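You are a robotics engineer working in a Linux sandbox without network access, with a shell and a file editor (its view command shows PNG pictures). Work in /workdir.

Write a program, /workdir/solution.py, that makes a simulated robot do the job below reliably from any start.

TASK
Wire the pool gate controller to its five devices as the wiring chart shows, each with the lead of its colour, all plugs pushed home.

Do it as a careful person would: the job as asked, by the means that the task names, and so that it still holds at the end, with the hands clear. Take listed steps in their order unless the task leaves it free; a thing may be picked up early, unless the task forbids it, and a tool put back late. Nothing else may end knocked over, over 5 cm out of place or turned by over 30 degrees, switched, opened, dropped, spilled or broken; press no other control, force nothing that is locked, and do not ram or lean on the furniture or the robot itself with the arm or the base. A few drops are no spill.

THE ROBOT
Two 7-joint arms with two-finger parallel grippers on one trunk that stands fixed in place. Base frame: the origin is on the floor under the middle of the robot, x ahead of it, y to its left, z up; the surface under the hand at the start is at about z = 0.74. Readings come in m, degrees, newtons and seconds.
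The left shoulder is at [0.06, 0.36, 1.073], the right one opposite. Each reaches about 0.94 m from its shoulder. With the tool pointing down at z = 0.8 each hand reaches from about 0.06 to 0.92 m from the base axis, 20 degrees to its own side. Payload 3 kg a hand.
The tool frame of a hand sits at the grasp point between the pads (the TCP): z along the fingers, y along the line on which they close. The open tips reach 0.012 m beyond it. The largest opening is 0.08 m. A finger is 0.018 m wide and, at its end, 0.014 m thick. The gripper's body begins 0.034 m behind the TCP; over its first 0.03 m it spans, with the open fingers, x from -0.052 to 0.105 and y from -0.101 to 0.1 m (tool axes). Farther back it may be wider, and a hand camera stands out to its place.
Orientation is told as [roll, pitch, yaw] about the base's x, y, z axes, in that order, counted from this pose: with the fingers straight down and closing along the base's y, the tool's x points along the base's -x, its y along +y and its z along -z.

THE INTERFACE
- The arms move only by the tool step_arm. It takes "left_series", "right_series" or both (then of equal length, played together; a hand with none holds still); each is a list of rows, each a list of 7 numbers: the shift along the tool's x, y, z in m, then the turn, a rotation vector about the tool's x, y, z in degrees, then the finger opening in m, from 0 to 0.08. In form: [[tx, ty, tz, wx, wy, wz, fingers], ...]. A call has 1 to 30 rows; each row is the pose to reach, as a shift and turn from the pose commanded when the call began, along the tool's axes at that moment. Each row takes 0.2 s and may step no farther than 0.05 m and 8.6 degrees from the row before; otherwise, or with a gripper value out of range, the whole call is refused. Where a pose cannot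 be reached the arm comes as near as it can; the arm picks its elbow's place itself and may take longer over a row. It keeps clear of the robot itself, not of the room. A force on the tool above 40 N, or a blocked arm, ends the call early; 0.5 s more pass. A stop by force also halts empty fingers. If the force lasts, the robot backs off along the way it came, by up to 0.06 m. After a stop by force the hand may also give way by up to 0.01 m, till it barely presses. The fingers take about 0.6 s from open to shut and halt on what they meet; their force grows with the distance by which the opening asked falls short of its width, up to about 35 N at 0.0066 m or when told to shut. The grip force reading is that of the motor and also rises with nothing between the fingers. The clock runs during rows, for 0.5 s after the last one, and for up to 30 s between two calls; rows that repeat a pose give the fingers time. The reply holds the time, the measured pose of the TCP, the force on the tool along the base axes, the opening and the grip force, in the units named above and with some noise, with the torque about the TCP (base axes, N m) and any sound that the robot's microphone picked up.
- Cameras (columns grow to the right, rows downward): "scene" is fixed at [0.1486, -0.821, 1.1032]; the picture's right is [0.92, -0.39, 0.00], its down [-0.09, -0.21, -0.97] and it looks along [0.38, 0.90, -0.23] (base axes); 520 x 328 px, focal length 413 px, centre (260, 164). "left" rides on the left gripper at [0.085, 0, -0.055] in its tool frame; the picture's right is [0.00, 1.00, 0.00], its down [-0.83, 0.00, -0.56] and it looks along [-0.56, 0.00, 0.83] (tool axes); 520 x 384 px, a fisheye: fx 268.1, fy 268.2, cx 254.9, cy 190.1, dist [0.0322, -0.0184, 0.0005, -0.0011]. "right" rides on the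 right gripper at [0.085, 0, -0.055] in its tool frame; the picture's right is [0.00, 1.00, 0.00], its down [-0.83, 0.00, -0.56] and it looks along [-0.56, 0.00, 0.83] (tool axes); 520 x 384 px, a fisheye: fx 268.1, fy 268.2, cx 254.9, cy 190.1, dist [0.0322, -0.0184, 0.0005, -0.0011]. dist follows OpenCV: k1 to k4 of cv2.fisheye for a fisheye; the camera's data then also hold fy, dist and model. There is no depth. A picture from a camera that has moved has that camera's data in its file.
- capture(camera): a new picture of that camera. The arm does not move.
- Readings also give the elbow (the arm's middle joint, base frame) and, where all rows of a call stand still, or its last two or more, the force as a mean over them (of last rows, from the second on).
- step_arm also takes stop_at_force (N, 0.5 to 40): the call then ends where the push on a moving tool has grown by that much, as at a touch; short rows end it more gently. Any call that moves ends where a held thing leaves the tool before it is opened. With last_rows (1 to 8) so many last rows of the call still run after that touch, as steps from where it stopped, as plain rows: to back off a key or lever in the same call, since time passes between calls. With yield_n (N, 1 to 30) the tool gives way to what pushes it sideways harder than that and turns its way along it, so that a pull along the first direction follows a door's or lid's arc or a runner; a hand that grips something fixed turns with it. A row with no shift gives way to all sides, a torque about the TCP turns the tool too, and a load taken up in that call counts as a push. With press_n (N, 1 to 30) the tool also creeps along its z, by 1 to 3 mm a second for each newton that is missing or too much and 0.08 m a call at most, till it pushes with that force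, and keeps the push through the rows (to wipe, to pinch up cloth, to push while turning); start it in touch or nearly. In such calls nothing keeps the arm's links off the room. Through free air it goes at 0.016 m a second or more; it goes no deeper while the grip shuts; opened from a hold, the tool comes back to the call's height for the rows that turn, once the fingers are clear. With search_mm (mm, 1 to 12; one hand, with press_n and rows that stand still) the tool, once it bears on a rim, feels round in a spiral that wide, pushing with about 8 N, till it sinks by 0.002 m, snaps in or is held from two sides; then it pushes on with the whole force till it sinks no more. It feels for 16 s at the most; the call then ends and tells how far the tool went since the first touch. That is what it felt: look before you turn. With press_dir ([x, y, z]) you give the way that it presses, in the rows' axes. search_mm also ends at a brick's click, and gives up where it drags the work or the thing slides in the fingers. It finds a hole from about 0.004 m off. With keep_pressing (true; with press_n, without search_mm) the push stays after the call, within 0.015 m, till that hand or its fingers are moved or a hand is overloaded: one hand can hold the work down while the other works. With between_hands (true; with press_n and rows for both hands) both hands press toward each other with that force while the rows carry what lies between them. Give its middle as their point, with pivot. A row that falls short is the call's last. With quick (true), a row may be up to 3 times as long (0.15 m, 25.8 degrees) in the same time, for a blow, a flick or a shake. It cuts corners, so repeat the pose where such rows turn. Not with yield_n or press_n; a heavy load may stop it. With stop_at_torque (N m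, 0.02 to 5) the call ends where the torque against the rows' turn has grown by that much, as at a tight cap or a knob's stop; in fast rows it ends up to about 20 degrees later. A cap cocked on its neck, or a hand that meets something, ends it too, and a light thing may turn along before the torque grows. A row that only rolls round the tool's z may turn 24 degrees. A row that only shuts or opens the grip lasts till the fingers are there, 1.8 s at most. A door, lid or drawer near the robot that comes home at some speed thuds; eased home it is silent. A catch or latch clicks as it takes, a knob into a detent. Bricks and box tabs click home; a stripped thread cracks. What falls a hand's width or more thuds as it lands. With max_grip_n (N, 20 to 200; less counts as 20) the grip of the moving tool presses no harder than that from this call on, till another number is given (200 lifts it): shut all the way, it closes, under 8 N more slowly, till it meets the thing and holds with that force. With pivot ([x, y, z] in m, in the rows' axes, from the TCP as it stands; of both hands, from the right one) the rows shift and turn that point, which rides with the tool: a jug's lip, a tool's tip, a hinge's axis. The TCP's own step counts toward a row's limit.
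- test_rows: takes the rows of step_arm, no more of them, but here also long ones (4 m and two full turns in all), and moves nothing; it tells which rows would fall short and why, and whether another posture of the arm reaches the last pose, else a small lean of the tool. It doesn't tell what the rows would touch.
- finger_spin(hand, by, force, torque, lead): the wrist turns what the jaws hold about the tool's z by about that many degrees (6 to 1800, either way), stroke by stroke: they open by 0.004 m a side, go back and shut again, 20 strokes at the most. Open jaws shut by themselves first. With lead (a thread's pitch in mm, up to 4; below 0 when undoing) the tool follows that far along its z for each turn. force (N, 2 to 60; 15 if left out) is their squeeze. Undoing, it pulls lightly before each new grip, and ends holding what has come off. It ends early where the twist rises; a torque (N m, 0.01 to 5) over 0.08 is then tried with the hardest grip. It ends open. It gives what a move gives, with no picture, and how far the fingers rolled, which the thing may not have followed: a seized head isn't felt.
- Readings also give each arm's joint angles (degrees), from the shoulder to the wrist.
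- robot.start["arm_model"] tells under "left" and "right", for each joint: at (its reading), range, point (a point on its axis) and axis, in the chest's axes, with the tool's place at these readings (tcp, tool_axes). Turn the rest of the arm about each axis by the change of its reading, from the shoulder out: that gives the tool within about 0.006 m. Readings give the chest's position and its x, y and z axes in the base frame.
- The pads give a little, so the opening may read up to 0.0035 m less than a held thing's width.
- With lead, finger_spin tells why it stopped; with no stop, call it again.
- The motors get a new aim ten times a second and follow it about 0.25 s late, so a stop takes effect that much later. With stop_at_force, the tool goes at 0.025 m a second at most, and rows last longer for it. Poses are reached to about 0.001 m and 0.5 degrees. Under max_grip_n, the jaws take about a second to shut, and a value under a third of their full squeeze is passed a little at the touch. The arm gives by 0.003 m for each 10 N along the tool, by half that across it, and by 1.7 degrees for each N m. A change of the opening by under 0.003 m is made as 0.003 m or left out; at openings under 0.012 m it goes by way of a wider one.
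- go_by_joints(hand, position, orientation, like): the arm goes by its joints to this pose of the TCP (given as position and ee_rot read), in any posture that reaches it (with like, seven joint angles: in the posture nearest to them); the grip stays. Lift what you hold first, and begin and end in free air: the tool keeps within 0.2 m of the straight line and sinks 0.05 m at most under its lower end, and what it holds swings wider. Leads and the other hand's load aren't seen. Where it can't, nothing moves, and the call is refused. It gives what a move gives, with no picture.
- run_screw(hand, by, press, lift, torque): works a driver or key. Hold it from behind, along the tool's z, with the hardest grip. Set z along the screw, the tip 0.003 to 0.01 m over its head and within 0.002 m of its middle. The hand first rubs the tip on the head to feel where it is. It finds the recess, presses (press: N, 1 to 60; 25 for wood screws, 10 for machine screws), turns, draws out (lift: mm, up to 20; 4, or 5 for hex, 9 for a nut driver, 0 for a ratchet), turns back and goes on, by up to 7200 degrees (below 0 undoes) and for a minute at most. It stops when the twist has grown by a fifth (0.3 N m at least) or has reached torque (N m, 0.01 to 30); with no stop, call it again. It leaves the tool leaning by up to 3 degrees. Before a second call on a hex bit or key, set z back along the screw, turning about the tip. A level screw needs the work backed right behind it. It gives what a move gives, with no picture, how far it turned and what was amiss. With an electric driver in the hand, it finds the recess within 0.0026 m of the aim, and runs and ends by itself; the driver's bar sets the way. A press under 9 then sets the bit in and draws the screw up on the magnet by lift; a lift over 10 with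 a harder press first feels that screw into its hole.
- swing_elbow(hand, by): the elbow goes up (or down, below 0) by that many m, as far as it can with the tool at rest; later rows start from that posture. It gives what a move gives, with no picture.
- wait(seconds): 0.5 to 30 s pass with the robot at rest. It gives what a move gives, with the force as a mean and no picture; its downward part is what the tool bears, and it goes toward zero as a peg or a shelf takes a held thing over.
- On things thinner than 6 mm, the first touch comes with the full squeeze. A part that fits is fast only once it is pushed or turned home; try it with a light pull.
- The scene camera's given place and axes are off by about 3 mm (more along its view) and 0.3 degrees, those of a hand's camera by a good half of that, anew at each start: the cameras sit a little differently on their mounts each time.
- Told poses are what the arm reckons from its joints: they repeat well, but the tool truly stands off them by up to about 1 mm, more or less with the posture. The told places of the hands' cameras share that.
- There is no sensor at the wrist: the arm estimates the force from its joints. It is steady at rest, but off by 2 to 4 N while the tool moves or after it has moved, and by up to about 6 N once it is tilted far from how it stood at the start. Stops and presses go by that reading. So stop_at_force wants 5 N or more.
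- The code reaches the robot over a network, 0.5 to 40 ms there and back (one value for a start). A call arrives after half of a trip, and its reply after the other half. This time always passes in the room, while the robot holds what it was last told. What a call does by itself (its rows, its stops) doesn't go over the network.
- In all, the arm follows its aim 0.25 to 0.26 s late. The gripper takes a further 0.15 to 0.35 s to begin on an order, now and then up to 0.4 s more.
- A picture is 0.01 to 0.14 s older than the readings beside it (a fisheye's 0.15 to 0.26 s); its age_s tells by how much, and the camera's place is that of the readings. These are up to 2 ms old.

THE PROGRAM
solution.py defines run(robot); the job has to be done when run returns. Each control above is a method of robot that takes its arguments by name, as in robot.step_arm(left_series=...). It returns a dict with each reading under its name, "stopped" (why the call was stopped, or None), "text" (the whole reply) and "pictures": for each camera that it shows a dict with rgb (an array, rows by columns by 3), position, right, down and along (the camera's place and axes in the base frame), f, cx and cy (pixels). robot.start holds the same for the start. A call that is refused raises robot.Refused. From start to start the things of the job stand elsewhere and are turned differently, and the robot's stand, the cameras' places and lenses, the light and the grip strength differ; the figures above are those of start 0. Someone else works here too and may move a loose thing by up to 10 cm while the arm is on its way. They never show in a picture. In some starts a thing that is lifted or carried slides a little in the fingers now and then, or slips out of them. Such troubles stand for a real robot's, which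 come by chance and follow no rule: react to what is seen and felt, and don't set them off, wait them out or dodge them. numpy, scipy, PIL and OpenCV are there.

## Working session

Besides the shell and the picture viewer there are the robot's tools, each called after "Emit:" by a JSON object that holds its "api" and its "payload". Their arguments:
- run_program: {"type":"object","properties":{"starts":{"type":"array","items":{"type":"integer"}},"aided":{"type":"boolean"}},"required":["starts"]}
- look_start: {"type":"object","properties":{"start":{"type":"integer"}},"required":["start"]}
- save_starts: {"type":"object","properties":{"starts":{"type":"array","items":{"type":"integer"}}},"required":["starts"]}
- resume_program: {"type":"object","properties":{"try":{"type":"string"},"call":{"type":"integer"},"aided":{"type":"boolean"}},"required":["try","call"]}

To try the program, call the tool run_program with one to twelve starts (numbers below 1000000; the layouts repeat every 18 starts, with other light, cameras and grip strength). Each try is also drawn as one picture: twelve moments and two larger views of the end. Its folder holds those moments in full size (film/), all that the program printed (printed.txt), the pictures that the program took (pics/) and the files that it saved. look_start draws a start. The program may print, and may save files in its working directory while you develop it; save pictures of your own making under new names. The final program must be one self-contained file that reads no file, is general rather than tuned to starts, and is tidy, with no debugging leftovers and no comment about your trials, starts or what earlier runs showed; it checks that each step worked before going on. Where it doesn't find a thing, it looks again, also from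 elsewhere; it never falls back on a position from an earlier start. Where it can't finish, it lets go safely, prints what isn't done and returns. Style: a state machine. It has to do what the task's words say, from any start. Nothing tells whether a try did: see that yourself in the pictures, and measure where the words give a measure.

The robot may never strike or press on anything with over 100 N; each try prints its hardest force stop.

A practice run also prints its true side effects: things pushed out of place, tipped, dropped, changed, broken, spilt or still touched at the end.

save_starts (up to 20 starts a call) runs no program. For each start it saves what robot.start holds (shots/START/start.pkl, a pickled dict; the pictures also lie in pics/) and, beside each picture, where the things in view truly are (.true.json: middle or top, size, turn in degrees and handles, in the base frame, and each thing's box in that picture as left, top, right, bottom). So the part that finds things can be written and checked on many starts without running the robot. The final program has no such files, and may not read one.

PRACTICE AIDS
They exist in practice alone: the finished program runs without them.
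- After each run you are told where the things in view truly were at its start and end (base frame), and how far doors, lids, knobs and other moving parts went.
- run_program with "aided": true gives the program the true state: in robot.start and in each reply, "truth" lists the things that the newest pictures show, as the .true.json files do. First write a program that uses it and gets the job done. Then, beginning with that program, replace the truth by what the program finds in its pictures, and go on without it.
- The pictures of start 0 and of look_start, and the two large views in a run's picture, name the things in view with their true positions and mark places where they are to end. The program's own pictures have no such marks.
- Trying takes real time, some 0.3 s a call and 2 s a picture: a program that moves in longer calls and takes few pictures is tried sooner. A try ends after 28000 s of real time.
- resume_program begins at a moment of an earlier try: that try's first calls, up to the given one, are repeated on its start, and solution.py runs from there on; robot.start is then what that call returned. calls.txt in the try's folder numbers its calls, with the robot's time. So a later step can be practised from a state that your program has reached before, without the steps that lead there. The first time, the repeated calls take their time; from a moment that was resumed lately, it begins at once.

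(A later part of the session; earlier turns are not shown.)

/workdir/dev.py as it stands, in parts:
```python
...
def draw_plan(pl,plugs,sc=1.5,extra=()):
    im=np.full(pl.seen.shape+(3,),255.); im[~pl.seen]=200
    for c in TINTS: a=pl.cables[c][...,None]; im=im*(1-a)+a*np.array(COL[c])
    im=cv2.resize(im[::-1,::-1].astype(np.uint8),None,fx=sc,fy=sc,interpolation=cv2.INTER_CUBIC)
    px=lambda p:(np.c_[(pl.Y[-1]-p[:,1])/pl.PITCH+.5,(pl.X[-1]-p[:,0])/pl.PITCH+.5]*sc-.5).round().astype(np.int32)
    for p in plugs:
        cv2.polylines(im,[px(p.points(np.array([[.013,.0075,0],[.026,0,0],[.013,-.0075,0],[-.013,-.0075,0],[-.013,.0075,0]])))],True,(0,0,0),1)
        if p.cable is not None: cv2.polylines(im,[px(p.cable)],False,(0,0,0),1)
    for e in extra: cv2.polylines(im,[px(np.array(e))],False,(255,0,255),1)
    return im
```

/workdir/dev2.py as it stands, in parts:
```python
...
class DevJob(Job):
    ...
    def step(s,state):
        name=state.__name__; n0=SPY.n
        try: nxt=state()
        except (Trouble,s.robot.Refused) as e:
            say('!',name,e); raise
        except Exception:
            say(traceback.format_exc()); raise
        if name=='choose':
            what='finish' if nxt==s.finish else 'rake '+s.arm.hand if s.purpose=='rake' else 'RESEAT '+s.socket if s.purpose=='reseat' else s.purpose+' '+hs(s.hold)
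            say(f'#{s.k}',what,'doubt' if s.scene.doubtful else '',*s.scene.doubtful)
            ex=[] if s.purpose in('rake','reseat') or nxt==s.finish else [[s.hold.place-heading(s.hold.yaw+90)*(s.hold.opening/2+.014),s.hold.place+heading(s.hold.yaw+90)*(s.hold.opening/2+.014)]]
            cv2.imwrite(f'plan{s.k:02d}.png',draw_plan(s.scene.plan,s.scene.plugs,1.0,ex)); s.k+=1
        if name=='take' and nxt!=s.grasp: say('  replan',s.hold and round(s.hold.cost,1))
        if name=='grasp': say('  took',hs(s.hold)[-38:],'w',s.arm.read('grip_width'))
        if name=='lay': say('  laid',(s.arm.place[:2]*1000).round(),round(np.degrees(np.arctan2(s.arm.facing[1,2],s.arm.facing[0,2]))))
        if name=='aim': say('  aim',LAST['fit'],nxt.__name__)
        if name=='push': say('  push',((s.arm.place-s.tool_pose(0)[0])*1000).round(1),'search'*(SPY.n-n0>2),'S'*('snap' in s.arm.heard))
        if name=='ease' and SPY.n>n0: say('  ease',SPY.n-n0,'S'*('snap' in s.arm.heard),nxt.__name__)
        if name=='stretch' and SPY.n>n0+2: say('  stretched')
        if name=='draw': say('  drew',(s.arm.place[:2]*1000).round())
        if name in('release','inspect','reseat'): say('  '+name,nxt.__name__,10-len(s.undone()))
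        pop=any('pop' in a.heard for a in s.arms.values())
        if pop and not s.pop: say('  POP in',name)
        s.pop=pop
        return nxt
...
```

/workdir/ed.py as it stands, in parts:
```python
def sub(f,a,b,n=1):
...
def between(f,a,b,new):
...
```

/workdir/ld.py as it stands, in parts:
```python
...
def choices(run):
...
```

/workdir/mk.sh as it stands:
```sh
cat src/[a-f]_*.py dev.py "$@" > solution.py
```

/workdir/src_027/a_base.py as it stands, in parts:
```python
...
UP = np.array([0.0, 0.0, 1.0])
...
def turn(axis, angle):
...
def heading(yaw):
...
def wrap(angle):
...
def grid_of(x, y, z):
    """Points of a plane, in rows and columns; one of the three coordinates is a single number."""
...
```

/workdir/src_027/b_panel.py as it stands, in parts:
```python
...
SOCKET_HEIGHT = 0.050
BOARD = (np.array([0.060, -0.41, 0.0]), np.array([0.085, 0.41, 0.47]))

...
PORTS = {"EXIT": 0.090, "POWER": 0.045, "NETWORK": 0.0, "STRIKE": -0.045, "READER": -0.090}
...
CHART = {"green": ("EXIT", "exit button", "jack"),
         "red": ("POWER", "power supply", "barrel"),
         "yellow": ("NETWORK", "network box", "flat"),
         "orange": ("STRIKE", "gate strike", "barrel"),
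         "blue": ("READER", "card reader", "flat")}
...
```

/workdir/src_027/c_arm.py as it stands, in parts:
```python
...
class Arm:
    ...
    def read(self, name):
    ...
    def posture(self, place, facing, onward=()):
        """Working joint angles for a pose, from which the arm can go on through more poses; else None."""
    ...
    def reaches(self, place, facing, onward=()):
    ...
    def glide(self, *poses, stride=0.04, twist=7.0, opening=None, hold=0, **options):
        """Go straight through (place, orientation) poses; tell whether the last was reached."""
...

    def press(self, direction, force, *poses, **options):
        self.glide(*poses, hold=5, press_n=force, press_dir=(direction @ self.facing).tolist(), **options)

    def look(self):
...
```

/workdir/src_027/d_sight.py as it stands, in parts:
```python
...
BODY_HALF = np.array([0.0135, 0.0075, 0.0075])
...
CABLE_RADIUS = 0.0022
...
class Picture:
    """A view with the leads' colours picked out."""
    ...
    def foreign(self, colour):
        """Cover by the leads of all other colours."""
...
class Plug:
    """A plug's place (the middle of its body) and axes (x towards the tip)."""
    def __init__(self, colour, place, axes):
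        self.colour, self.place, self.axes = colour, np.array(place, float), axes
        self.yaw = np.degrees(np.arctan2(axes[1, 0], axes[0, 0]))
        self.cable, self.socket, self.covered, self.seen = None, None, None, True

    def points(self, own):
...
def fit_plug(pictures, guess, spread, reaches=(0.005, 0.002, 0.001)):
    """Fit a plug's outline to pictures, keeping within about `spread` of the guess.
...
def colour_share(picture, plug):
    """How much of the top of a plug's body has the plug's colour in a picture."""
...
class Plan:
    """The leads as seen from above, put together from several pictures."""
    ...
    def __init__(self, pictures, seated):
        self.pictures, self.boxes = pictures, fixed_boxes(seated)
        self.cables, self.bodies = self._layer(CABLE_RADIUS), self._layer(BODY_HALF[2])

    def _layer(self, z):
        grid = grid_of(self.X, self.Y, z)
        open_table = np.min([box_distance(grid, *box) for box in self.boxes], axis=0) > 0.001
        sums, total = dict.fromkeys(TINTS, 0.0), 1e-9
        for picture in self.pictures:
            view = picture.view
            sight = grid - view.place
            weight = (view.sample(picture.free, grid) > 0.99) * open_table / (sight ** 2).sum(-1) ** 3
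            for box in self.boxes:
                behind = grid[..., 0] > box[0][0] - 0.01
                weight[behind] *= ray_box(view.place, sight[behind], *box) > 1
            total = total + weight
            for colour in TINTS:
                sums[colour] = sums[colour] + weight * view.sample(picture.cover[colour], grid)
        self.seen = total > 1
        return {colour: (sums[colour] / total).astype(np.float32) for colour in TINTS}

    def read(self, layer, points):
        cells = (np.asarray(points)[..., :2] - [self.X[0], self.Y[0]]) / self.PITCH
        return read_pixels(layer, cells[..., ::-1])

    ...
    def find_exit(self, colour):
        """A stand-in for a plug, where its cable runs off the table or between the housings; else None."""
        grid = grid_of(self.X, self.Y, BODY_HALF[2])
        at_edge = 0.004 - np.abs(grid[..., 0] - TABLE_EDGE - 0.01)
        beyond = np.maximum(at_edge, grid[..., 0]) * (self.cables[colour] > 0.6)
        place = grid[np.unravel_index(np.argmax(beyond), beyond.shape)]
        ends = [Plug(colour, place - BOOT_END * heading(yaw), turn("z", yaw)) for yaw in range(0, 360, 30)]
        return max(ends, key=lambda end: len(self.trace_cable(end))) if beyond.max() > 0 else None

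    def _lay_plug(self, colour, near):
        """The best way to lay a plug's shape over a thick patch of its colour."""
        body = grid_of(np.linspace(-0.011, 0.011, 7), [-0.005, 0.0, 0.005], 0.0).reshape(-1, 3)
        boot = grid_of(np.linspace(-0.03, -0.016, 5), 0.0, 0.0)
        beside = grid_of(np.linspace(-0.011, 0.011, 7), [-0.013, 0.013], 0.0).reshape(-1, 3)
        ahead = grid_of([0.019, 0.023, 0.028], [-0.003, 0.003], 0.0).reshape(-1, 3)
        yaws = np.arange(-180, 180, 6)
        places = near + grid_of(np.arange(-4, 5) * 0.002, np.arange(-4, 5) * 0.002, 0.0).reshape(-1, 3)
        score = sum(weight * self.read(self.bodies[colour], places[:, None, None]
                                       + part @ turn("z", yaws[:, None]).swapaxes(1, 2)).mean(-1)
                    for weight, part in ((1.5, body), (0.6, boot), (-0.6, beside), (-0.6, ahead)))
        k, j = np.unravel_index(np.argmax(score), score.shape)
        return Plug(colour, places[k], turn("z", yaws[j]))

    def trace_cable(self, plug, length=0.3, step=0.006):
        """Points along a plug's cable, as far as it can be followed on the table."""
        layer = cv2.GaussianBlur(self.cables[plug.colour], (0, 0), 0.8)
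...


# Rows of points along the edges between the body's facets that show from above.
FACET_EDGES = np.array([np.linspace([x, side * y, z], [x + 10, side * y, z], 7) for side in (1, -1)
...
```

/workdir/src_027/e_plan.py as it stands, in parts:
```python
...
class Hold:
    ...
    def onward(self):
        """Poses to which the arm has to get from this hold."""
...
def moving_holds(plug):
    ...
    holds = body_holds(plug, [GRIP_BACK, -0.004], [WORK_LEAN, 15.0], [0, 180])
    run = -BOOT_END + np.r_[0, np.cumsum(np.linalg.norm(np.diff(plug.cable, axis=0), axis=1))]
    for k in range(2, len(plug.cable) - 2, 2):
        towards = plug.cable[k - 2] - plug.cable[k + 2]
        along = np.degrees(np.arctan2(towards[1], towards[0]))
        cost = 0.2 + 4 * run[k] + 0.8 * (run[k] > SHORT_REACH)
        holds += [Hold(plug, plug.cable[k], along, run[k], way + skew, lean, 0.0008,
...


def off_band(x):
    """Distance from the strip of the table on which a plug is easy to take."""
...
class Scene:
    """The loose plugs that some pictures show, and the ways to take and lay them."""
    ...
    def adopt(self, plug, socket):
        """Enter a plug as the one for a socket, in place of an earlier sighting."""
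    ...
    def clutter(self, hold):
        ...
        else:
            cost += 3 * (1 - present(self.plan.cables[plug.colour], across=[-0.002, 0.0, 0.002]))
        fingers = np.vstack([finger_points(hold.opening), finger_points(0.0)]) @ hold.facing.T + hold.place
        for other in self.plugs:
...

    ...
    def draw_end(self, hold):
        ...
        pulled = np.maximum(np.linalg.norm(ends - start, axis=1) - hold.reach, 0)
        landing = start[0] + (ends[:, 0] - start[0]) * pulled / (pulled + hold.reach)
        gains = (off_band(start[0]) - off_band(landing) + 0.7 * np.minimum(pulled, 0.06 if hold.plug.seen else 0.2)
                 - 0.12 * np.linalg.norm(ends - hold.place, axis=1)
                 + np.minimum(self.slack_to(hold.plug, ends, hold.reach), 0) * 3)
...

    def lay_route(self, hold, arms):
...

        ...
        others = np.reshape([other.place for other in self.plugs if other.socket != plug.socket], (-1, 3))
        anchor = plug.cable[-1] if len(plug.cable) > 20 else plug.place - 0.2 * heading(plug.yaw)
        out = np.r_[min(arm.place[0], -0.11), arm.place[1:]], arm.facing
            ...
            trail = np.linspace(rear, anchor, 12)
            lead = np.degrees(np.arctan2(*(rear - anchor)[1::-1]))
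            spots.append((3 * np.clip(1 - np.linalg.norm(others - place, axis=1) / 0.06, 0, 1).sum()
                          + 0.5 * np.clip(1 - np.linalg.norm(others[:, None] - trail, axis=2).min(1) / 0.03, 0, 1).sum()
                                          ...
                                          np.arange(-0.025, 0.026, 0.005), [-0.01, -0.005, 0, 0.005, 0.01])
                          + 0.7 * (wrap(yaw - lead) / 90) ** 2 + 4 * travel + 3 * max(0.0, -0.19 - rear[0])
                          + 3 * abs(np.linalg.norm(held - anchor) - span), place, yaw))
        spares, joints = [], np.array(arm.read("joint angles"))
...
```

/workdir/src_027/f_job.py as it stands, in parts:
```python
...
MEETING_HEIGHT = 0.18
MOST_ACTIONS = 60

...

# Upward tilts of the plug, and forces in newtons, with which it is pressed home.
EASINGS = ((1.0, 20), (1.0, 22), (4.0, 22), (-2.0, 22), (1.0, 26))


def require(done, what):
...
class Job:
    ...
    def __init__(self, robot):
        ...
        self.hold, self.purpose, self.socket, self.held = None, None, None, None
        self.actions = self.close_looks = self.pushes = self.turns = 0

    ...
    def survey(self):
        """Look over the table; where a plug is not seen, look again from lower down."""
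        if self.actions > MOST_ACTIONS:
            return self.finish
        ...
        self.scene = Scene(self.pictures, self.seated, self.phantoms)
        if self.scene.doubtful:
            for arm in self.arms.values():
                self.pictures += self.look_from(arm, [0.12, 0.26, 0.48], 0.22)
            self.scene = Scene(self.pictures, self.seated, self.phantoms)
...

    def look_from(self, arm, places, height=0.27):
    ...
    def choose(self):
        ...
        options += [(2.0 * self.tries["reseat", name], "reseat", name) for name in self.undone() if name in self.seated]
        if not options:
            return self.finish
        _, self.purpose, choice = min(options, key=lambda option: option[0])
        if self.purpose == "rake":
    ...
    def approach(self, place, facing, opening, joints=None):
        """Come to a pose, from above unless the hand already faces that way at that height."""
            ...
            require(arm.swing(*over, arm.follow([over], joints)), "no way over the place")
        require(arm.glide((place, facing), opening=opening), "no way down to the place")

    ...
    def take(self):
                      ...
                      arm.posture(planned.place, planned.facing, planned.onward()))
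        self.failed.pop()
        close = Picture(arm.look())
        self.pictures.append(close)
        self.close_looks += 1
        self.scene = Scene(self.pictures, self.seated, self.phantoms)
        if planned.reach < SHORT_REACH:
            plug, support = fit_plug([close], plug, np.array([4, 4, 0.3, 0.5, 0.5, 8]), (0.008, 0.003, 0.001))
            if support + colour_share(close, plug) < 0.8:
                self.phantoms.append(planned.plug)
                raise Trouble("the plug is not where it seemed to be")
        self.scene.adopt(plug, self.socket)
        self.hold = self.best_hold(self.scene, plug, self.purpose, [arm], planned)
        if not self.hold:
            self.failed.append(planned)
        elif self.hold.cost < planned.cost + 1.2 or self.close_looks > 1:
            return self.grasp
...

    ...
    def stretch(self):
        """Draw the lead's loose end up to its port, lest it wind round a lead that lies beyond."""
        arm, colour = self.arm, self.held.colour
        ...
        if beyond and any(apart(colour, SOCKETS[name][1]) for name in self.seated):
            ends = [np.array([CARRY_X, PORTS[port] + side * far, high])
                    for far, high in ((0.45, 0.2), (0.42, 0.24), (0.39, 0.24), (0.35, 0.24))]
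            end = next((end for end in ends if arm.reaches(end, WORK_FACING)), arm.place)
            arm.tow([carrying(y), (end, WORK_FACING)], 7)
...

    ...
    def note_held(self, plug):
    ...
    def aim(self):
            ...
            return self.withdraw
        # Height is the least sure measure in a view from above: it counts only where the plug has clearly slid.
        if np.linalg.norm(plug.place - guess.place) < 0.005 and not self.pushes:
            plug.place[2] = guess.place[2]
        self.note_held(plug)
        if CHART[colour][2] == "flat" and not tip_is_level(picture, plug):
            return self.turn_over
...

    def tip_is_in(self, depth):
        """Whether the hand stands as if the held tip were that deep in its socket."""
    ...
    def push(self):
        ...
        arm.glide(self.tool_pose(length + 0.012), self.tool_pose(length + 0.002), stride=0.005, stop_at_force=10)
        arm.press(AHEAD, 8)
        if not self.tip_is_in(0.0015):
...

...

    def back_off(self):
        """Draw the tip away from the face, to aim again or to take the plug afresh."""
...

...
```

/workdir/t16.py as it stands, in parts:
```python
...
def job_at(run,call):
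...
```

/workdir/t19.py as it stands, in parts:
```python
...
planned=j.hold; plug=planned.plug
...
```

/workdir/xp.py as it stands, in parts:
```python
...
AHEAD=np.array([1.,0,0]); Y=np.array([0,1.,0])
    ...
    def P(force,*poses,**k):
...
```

View /workdir/v/a.png

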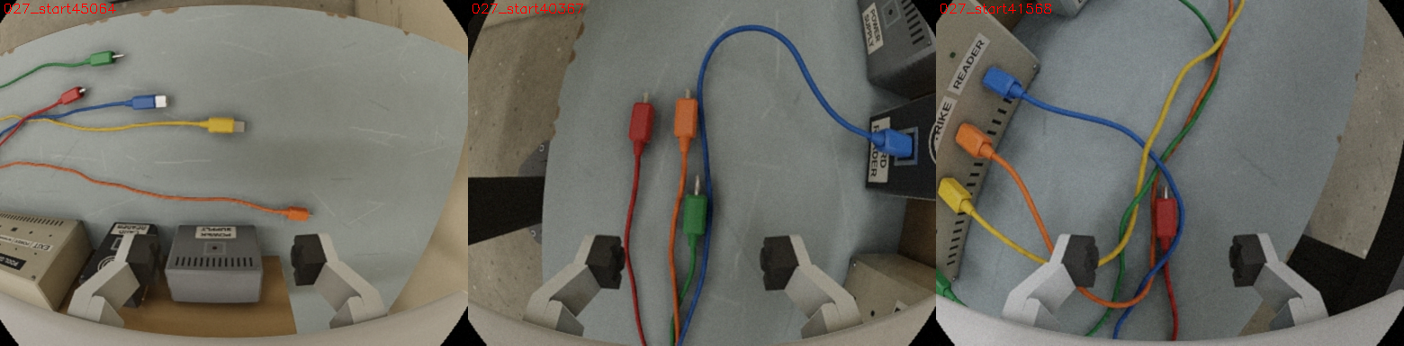

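```bash
cd /workdir && cat > p1.py <<'E'
from ed import *
sub(B,"BOARD = (np.array([0.060, -0.41, 0.0]), np.array([0.085, 0.41, 0.47]))","BOARD = (np.array([0.060, -0.43, 0.0]), np.array([0.085, 0.43, 0.47]))")
sub(C,'''    def press(self, direction, force, *poses, **options):
        self.glide(*poses, hold=5, press_n=force, press_dir=(direction @ self.facing).tolist(), **options)
''','''    def press(self, direction, force, *poses, hold=6, **options):
        self.glide(*poses, hold=hold, press_n=force, press_dir=(direction @ self.facing).tolist(), **options)
''')
between(D,'''        ends = [Plug(colour, place - BOOT_END''','''    def _lay_plug''','''        if beyond.max() <= 0:
            return None
        way = self._follow(colour, place, range(0, 360, 30))
        yaw = bearing(place - way[min(2, len(way) - 1)])
        return Plug(colour, place - BOOT_END * heading(yaw), turn("z", yaw))

''')
between(D,'''    def trace_cable(self''','''# Rows of points along''','''    def trace_cable(self, plug):
        """Points along a plug's cable: from its boot, or else from the nearest place at which the cable shows."""
        way = self._follow(plug.colour, plug.points([BOOT_END, 0, 0]), [plug.yaw + 180])
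        grid = grid_of(self.X, self.Y, CABLE_RADIUS)
        distance = np.linalg.norm(grid - plug.place, axis=-1)
        showing = (self.cables[plug.colour] > 0.7) & (distance > 0.035) & (distance < 0.12)
        if len(way) > 15 or not showing.any():
            return way
        start = grid[showing][np.argmin(distance[showing])]
        return max(way, self._follow(plug.colour, start, bearing(start - plug.place) + np.arange(-60, 61, 20)), key=len)

    def _follow(self, colour, start, yaws, length=0.3, step=0.006):
        """Follow a cable over the table, setting out in one of some directions, until it is lost."""
        layer = cv2.GaussianBlur(self.cables[colour], (0, 0), 0.8)
        ways = [(0.0, yaw, [np.r_[start[:2], CABLE_RADIUS]]) for yaw in yaws]
        for _ in range(int(length / step)):
            options = [(score - (bend / 40) ** 2, yaw + bend, way + [way[-1] + step * heading(yaw + bend)])
                       for score, yaw, way in ways for bend in range(-30, 31, 10)]
            gains = self.read(layer, [way[-1] for _, _, way in options])
            ways = sorted(((s + g, yaw, way) for (s, yaw, way), g in zip(options, gains)), key=lambda w: -w[0])[:25]
        way = np.array(ways[0][2])
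        lost = ndimage.maximum_filter1d(self.read(layer, way), 9, origin=-4) < 0.25
        return way[:max(np.argmax(lost), 1)] if lost.any() else way


''')
sub(D,"self.yaw = np.degrees(np.arctan2(axes[1, 0], axes[0, 0]))","self.yaw = bearing(axes[:, 0])")
sub(E,'''    run = -BOOT_END + np.r_[0, np.cumsum(np.linalg.norm(np.diff(plug.cable, axis=0), axis=1))]
''','''    run = np.cumsum(np.linalg.norm(np.diff([plug.place, *plug.cable], axis=0)[:, :2], axis=1))
''')
sub(E,'''        towards = plug.cable[k - 2] - plug.cable[k + 2]
        along = np.degrees(np.arctan2(towards[1], towards[0]))
''','''        along = bearing(plug.cable[k - 2] - plug.cable[k + 2])
''')
sub(E,'''            lead = np.degrees(np.arctan2(*(rear - anchor)[1::-1]))
''','')
sub(E,"0.7 * (wrap(yaw - lead) / 90) ** 2 + 4 * travel + 3 * max(0.0, -0.19 - rear[0])\n                          + 3 *","0.7 * (wrap(yaw - bearing(rear - anchor)) / 90) ** 2 + 4 * travel\n                          + 3 * max(0.0, -0.19 - rear[0]) + 3 *")
sub(E,'''                        for colour in TINTS}

    def _loose''','''                        for colour in TINTS}
        self.crowding = {colour: cv2.GaussianBlur(layer, (0, 0), 0.012 / Plan.PITCH)
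                         for colour, layer in self.foreign.items()}

    def _loose''')
between(E,'''        landing = start[0] + (ends''','''                 - 0.12 * np.linalg.norm(ends''','''        landings = start + (ends - start) * (pulled / (pulled + hold.reach))[:, None]
        crowding = self.plan.read(self.crowding[hold.plug.colour], [start, *landings])
        gains = (off_band(start[0]) - off_band(landings[:, 0]) + 0.12 * (crowding[0] - crowding[1:])
                 + 0.7 * np.minimum(pulled, 0.06 if hold.plug.seen else 0.2)
''')
sub(J,'''# Upward tilts of the plug, and forces in newtons, with which it is pressed home.
EASINGS = ((1.0, 20), (1.0, 22), (4.0, 22), (-2.0, 22), (1.0, 26))''','''# Upward tilts of the plug, and forces in newtons, with which it is pressed home.
EASINGS = ((0.0, 22), (0.0, 25), (-2.0, 24), (2.5, 24), (-3.0, 27))
ENTERED = 0.0033''')
sub(J,"self.actions = self.close_looks = self.pushes = self.turns = 0","self.actions = self.blanks = self.close_looks = self.pushes = self.turns = 0")
sub(J,'''        """Look over the table; where a plug is not seen, look again from lower down."""
        if self.actions > MOST_ACTIONS:''','''        """Look over the table; where a plug is not seen or cannot be taken, look again from elsewhere."""
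        if self.actions > MOST_ACTIONS or self.blanks > 3:''')
sub(J,'''        if self.scene.doubtful:
            for arm in self.arms.values():
                self.pictures += self.look_from(arm, [0.12, 0.26, 0.48], 0.22)''','''        if self.scene.doubtful or self.blanks:
            for arm in self.arms.values():
                self.pictures += self.look_from(arm, [y - 0.03 * self.blanks for y in (0.12, 0.26, 0.48)], 0.22)''')
sub(J,'''        if not options:
            return self.finish
''','''        self.blanks = 0 if options else self.blanks + 1
        if not options:
            self.phantoms.clear()
            return self.survey
''')
sub(J,'''        require(arm.glide((place, facing), opening=opening), "no way down to the place")''','''        require(arm.glide((place, facing), opening=opening, stop_at_force=14), "no way down to the place")''')
between(J,'''        self.failed.pop()
        close = Picture''','''        self.scene.adopt(plug, self.socket)''','''        close = Picture(arm.look())
        self.pictures.append(close)
        self.close_looks += 1
        self.scene = Scene(self.pictures, self.seated, self.phantoms)
        if planned.reach < SHORT_REACH:
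            fitted, support = fit_plug([close], plug, np.array([4, 4, 0.3, 0.5, 0.5, 8]), (0.008, 0.003, 0.001))
            if support + colour_share(close, fitted) > 0.8:
                plug = fitted
            else:
                self.phantoms.append(plug)
                require(not planned.on_body, "the plug is not where it seemed to be")
                plug.seen = False
        self.failed.pop()
''')
between(J,'''        # Height is the least sure''','''        self.note_held(plug)
        if CHART''','''        # Height is the least sure measure in a view from above: at first, only what exceeds its scatter counts.
        if not self.pushes:
            plug.place[2] -= np.clip(plug.place[2] - guess.place[2], -0.003, 0.0007)
''')
between(J,'''        arm.press(AHEAD, 8)''','''    def back_off''','''        arm.press(AHEAD, 12, hold=9)
        if not self.tip_is_in(ENTERED):
            arm.press(AHEAD, 12, search_mm=6)
        return self.ease if self.tip_is_in(0.001) or "snap" in arm.heard else self.back_off

    def ease(self):
        """Press the plug until it snaps home, rocking it a little and giving way to side forces."""
        arm, give = self.arm, np.zeros(3)
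        tip = self.held.points([BODY_HALF[0] + 0.005, 0.0, 0.0])
        for tilt, force in EASINGS:
            facing = turn("y", -tilt) @ self.held.axes.T
            arm.press(AHEAD, force, (arm.place + (arm.facing - facing) @ tip + give, facing))
            if "snap" in arm.heard:
                arm.press(AHEAD, 24)
                return self.release
            give = np.clip((arm.force() - 2 * UP) * [0.0, 0.00012, 0.00012], -0.0015, 0.0015)
        # A plug that had only crept out goes home without a snap; at every other try it is drawn out altogether.
        stays = self.tip_is_in(ENTERED) if self.pushes else self.tries["reseat", self.socket] % 2
        return self.release if stays else self.back_off

''')
sub(J,"MOST_ACTIONS = 60","MOST_ACTIONS = 80")
E
grep -n -B1 -A4 "^def heading" src/a_base.py; cat ed.py
```

```text
38-
39:def heading(yaw):
40-    return np.array([np.cos(np.radians(yaw)), np.sin(np.radians(yaw)), 0.0])
41-
42-
43-def wrap(angle):
def sub(f,a,b,n=1):
    s=open(f).read(); assert s.count(a)>=1,(f,a); open(f,'w').write(s.replace(a,b,n))
def between(f,a,b,new):
    s=open(f).read(); i=s.index(a); j=s.index(b,i) if b else len(s); open(f,'w').write(s[:i]+new+s[j:])
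A,B,C,D,E,J=['src/'+n+'.py' for n in ('a_base','b_panel','c_arm','d_sight','e_plan','f_job')]
```

```bash
cd /workdir && python - <<'E'
s=open('p1.py').read()
s=s.replace("                plug.seen = False\n","")
s=s.replace('opening=opening, stop_at_force=14), "no way down','opening=opening, **options), "no way down')
s+='''
sub(J,"def approach(self, place, facing, opening, joints=None):","def approach(self, place, facing, opening, joints=None, **options):")
sub(J,"arm.posture(planned.place, planned.facing, planned.onward()))","arm.posture(planned.place, planned.facing, planned.onward()), stop_at_force=14)")
sub(A,"def wrap(angle):","def bearing(way):\\n    return np.degrees(np.arctan2(way[1], way[0]))\\n\\n\\ndef wrap(angle):")
'''
exec(s)
E
sed -i "s/what='finish' if nxt==s.finish else/what='BLANK' if nxt==s.survey else/; s/or nxt==s.finish else \[\[/or nxt==s.survey else [[/" dev2.py
python t19.py 027_start45 729 734; python t16.py 027_start45:729 027_start37:901 027_start37:947 027_start51:547
```

```text
l red->POWER at[-133, -28] y-93 reach119 hy-48 l35 g1 o14 c1.5 51
[('red', array([-0.134, -0.033,  0.008]), np.float64(-95.43059271671017), True)] []
51 [('red', array([-0.133, -0.028,  0.008]), np.float64(-93.31183475661507), True)]
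l red->POWER at[-133, -28] y-93 reach71 hy-8 l35 g1 o23 c0.8
None
832 633 78
027_start45:729 [] take move l red->POWER at[-133, -28] y-93 reach119 hy-48 l35 g1 o14 c1.5 1.4 0.1
027_start37:901 [] take move l red->POWER at[-148, -28] y-109 reach191 hy-19 l35 g1 o23 c2.3 1.2 0.1
027_start37:947 ['red'] take move r red->POWER at[-147, -27] y-106 reach-4 hy74 l35 g6 o28 c5.1 2.3 0.0
027_start51:547 [] take move r orange->gate strike at[-132, -215] y-85 reach83 hy40 l35 g1 o29 c1.5 1.2 0.1
```

View /workdir/v/a.png

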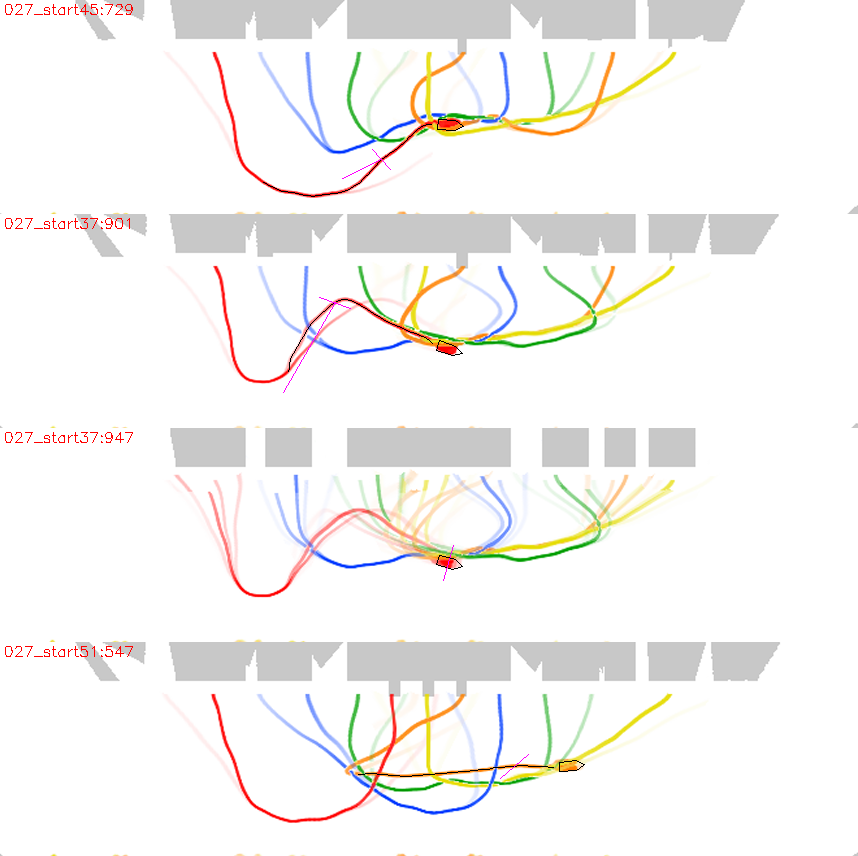

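```bash
cd /workdir && cat > p2.py <<'E'
from ed import *
sub(D,'''        self.cables, self.bodies = self._layer(CABLE_RADIUS), self._layer(BODY_HALF[2])

    def _layer(self, z):
''','''        self.cables, self.bodies = self._layer(CABLE_RADIUS, 6), self._layer(BODY_HALF[2], 6)
        # With the pictures weighed more evenly, only cables that lie on the table show in full.
        self.grounded = self._layer(CABLE_RADIUS, 1)

    def _layer(self, z, falloff):
        """Each colour's cover of the level at a height; a picture counts by a power of its nearness."""
''')
sub(D,"/ (sight ** 2).sum(-1) ** 3","/ np.linalg.norm(sight, axis=-1) ** falloff")
sub(D,"        self.seen = total > 1\n","")
sub(D,"(self.cables[plug.colour] > 0.7) & (distance","(self.cables[plug.colour] > 0.35) & (distance")
sub(D,"        layer = cv2.GaussianBlur(self.cables[colour], (0, 0), 0.8)\n","        layer = cv2.GaussianBlur(self.cables[colour], (0, 0), 0.8) ** 0.7\n")
sub(E,'''            cost += 3 * (1 - present(self.plan.cables[plug.colour], across=[-0.002, 0.0, 0.002]))
''','''            cost += 3 * (1 - min(present(layers[plug.colour], across=[-0.002, 0.0, 0.002])
                                 for layers in (self.plan.cables, self.plan.grounded)))
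''')
sub(J,'''            ends = [np.array([CARRY_X, PORTS[port] + side * far, high])
                    for far, high in ((0.45, 0.2), (0.42, 0.24), (0.39, 0.24), (0.35, 0.24))]
''','''            ends = [np.array([x, PORTS[port] + side * far, 0.21])
                    for far in (0.54, 0.5, 0.46, 0.42, 0.37) for x in (-0.22, -0.17, CARRY_X)]
''')
sub(J,"Draw the lead's loose end up to its port, lest it wind round a lead that lies beyond.","Draw the lead's loose end out from among the other leads and up to its port.")
sub('ld.py',"im=np.full(pl.seen.shape+(3,),255.); im[~pl.seen]=200","im=np.full(pl.cables['red'].shape+(3,),255.); im[pl.X>0]=200")
sub('dev.py',"im=np.full(pl.seen.shape+(3,),255.); im[~pl.seen]=200","im=np.full(pl.cables['red'].shape+(3,),255.); im[pl.X>0]=200")
E
python p2.py; grep -n "\.seen\b" dev.py src/d_sight.py; python t16.py 027_start45:729 027_start37:901 027_start37:947 027_start51:547 027_start39:40 027_start45:259
python - <<'E'
from t16 import *
for a in '027_start45:729 027_start37:901 027_start39:40 027_start45:41 027_start38:110 027_start51:469'.split():
    run,call=a.split(':'); j=job_at(run,int(call)); P=j.scene.plan
    v=np.concatenate([np.max([P.read(P.grounded[p.colour],p.cable+d) for d in ([0,0,0],[.002,0,0],[-.002,0,0],[0,.002,0],[0,-.002,0])],0)[P.read(P.cables[p.colour],p.cable)>0.6] for p in j.scene.plugs])
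    print(a,np.percentile(v,[5,15,30,50,80]).round(2),[len(p.cable) for p in j.scene.plugs])
for r in ('027_start43','027_start41','027_start47','027_start37'):
    j=job_at(r,choices(r)[0][0]); arm=j.arms['left']
    print(r,[(far,x) for far in (0.54, 0.5, 0.46, 0.42, 0.37) for x in (-0.22, -0.17, CARRY_X) if arm.reaches(np.array([x,0.045+far,.21]),WORK_FACING)][:2])
E
```

```text
src/d_sight.py:64:        self.cable, self.socket, self.covered, self.seen = None, None, None, True
027_start45:729 [] take move l red->POWER at[-133, -28] y-93 reach119 hy-48 l35 g1 o14 c1.6 1.7 0.1
027_start37:901 [] take move l red->POWER at[-148, -28] y-109 reach203 hy-29 l42 g1 o18 c3.0 1.6 0.1
027_start37:947 ['red'] take move l red->POWER at[-147, -27] y-106 reach311 hy-36 l35 g1 o14 c2.8 3.1 0.1
027_start51:547 [] take move r orange->gate strike at[-132, -215] y-85 reach83 hy40 l35 g1 o29 c1.5 1.5 0.1
027_start39:40 [] take move l red->power supply at[-60, 177] y87 reach143 hy37 l35 g1 o23 c1.8 1.8 0.3
027_start45:259 [] take move r blue->READER at[-115, -311] y-85 reach71 hy-57 l35 g1 o18 c2.6 1.5 0.6
027_start45:729 [0.44 0.55 0.57 0.6  0.97] [51]
027_start37:901 [0.43 0.44 0.46 0.53 0.57] [51]
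027_start39:40 [0.78 0.91 0.96 0.98 1.  ] [51, 51, 51, 51, 51, 51, 51, 51, 51, 51]
027_start45:41 [0.92 0.95 0.97 0.99 1.  ] [51, 51, 51, 51, 51, 51, 51, 51, 51, 51]
027_start38:110 [0.8  0.94 0.97 0.98 1.  ] [51, 51, 51, 51, 51, 51, 51, 51, 51, 51]
027_start51:469 [0.55 0.9  0.94 0.98 0.99] [51, 51]
027_start43 [(0.54, -0.22), (0.54, -0.17)]
027_start41 [(0.54, -0.17), (0.54, -0.115)]
027_start47 [(0.54, -0.22), (0.54, -0.17)]
027_start37 [(0.54, -0.22), (0.54, -0.17)]
```

View /workdir/v/a.png

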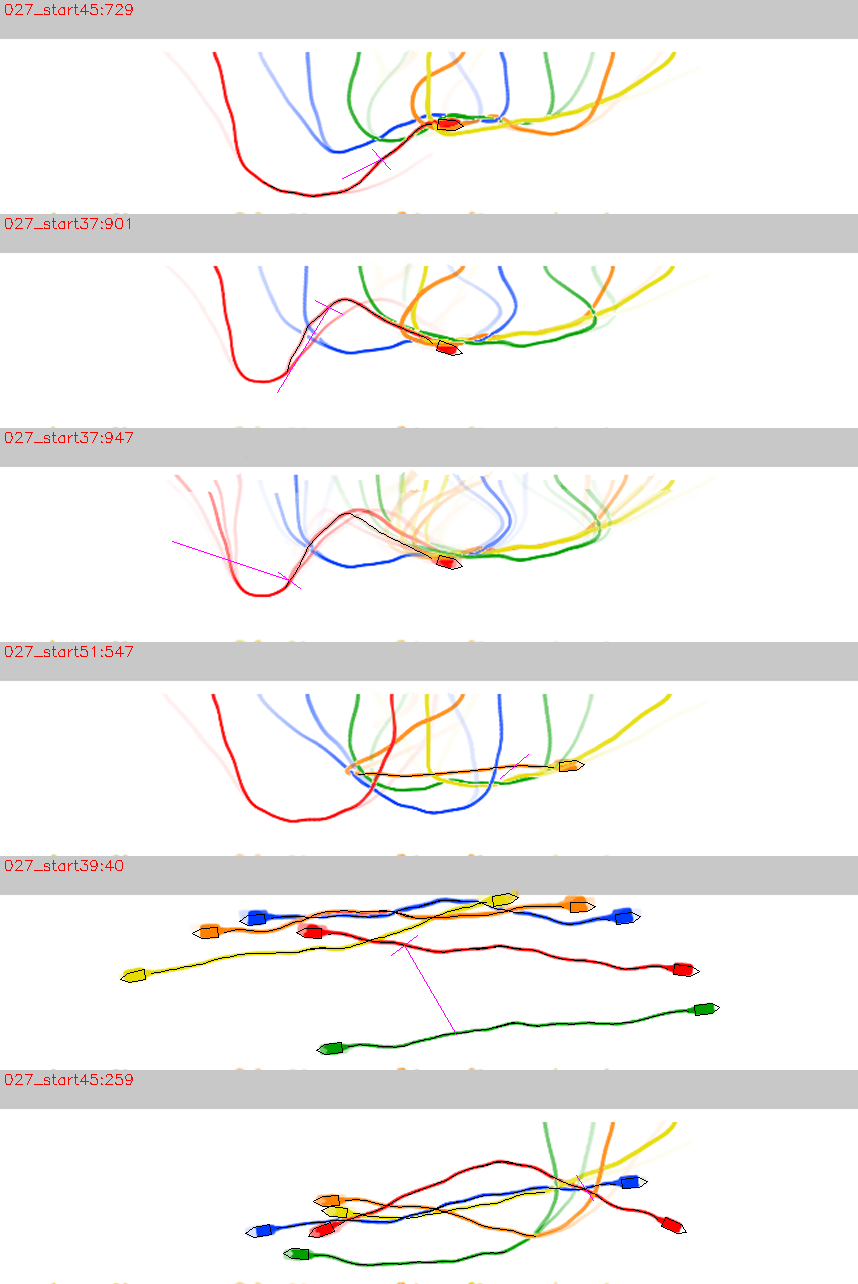

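```bash
cd /workdir && python - <<'E'
from ed import *
sub(D,"self.grounded = self._layer(CABLE_RADIUS, 1)","self.grounded = {colour: layer ** 2 for colour, layer in self._layer(CABLE_RADIUS, 1).items()}")
sub(D,"length=0.3, step","length=0.36, step")
sub(E,"anchor = plug.cable[-1] if","anchor = plug.cable[:50][-1] if")
E
python t16.py 027_start45:729 027_start37:901 027_start37:947 027_start51:547 027_start39:40 027_start45:259; sh mk.sh dev2.py; python -c "import solution"
```

```text
027_start45:729 [] take move l red->POWER at[-133, -28] y-93 reach191 hy-66 l35 g1 o14 c1.8 1.8 0.1
027_start37:901 [] take move l red->POWER at[-148, -28] y-109 reach323 hy-32 l35 g1 o14 c2.4 1.6 0.1
027_start37:947 ['red'] take move l red->POWER at[-147, -27] y-106 reach323 hy-46 l35 g1 o14 c3.0 3.1 0.1
027_start51:547 [] take move r orange->gate strike at[-132, -215] y-85 reach83 hy40 l35 g1 o29 c1.5 1.6 0.1
027_start39:40 [] take move l red->power supply at[-60, 177] y87 reach143 hy37 l35 g1 o23 c1.8 1.9 0.4
027_start45:259 [] take move r blue->READER at[-115, -311] y-85 reach83 hy-65 l35 g1 o18 c2.7 1.5 0.6
```

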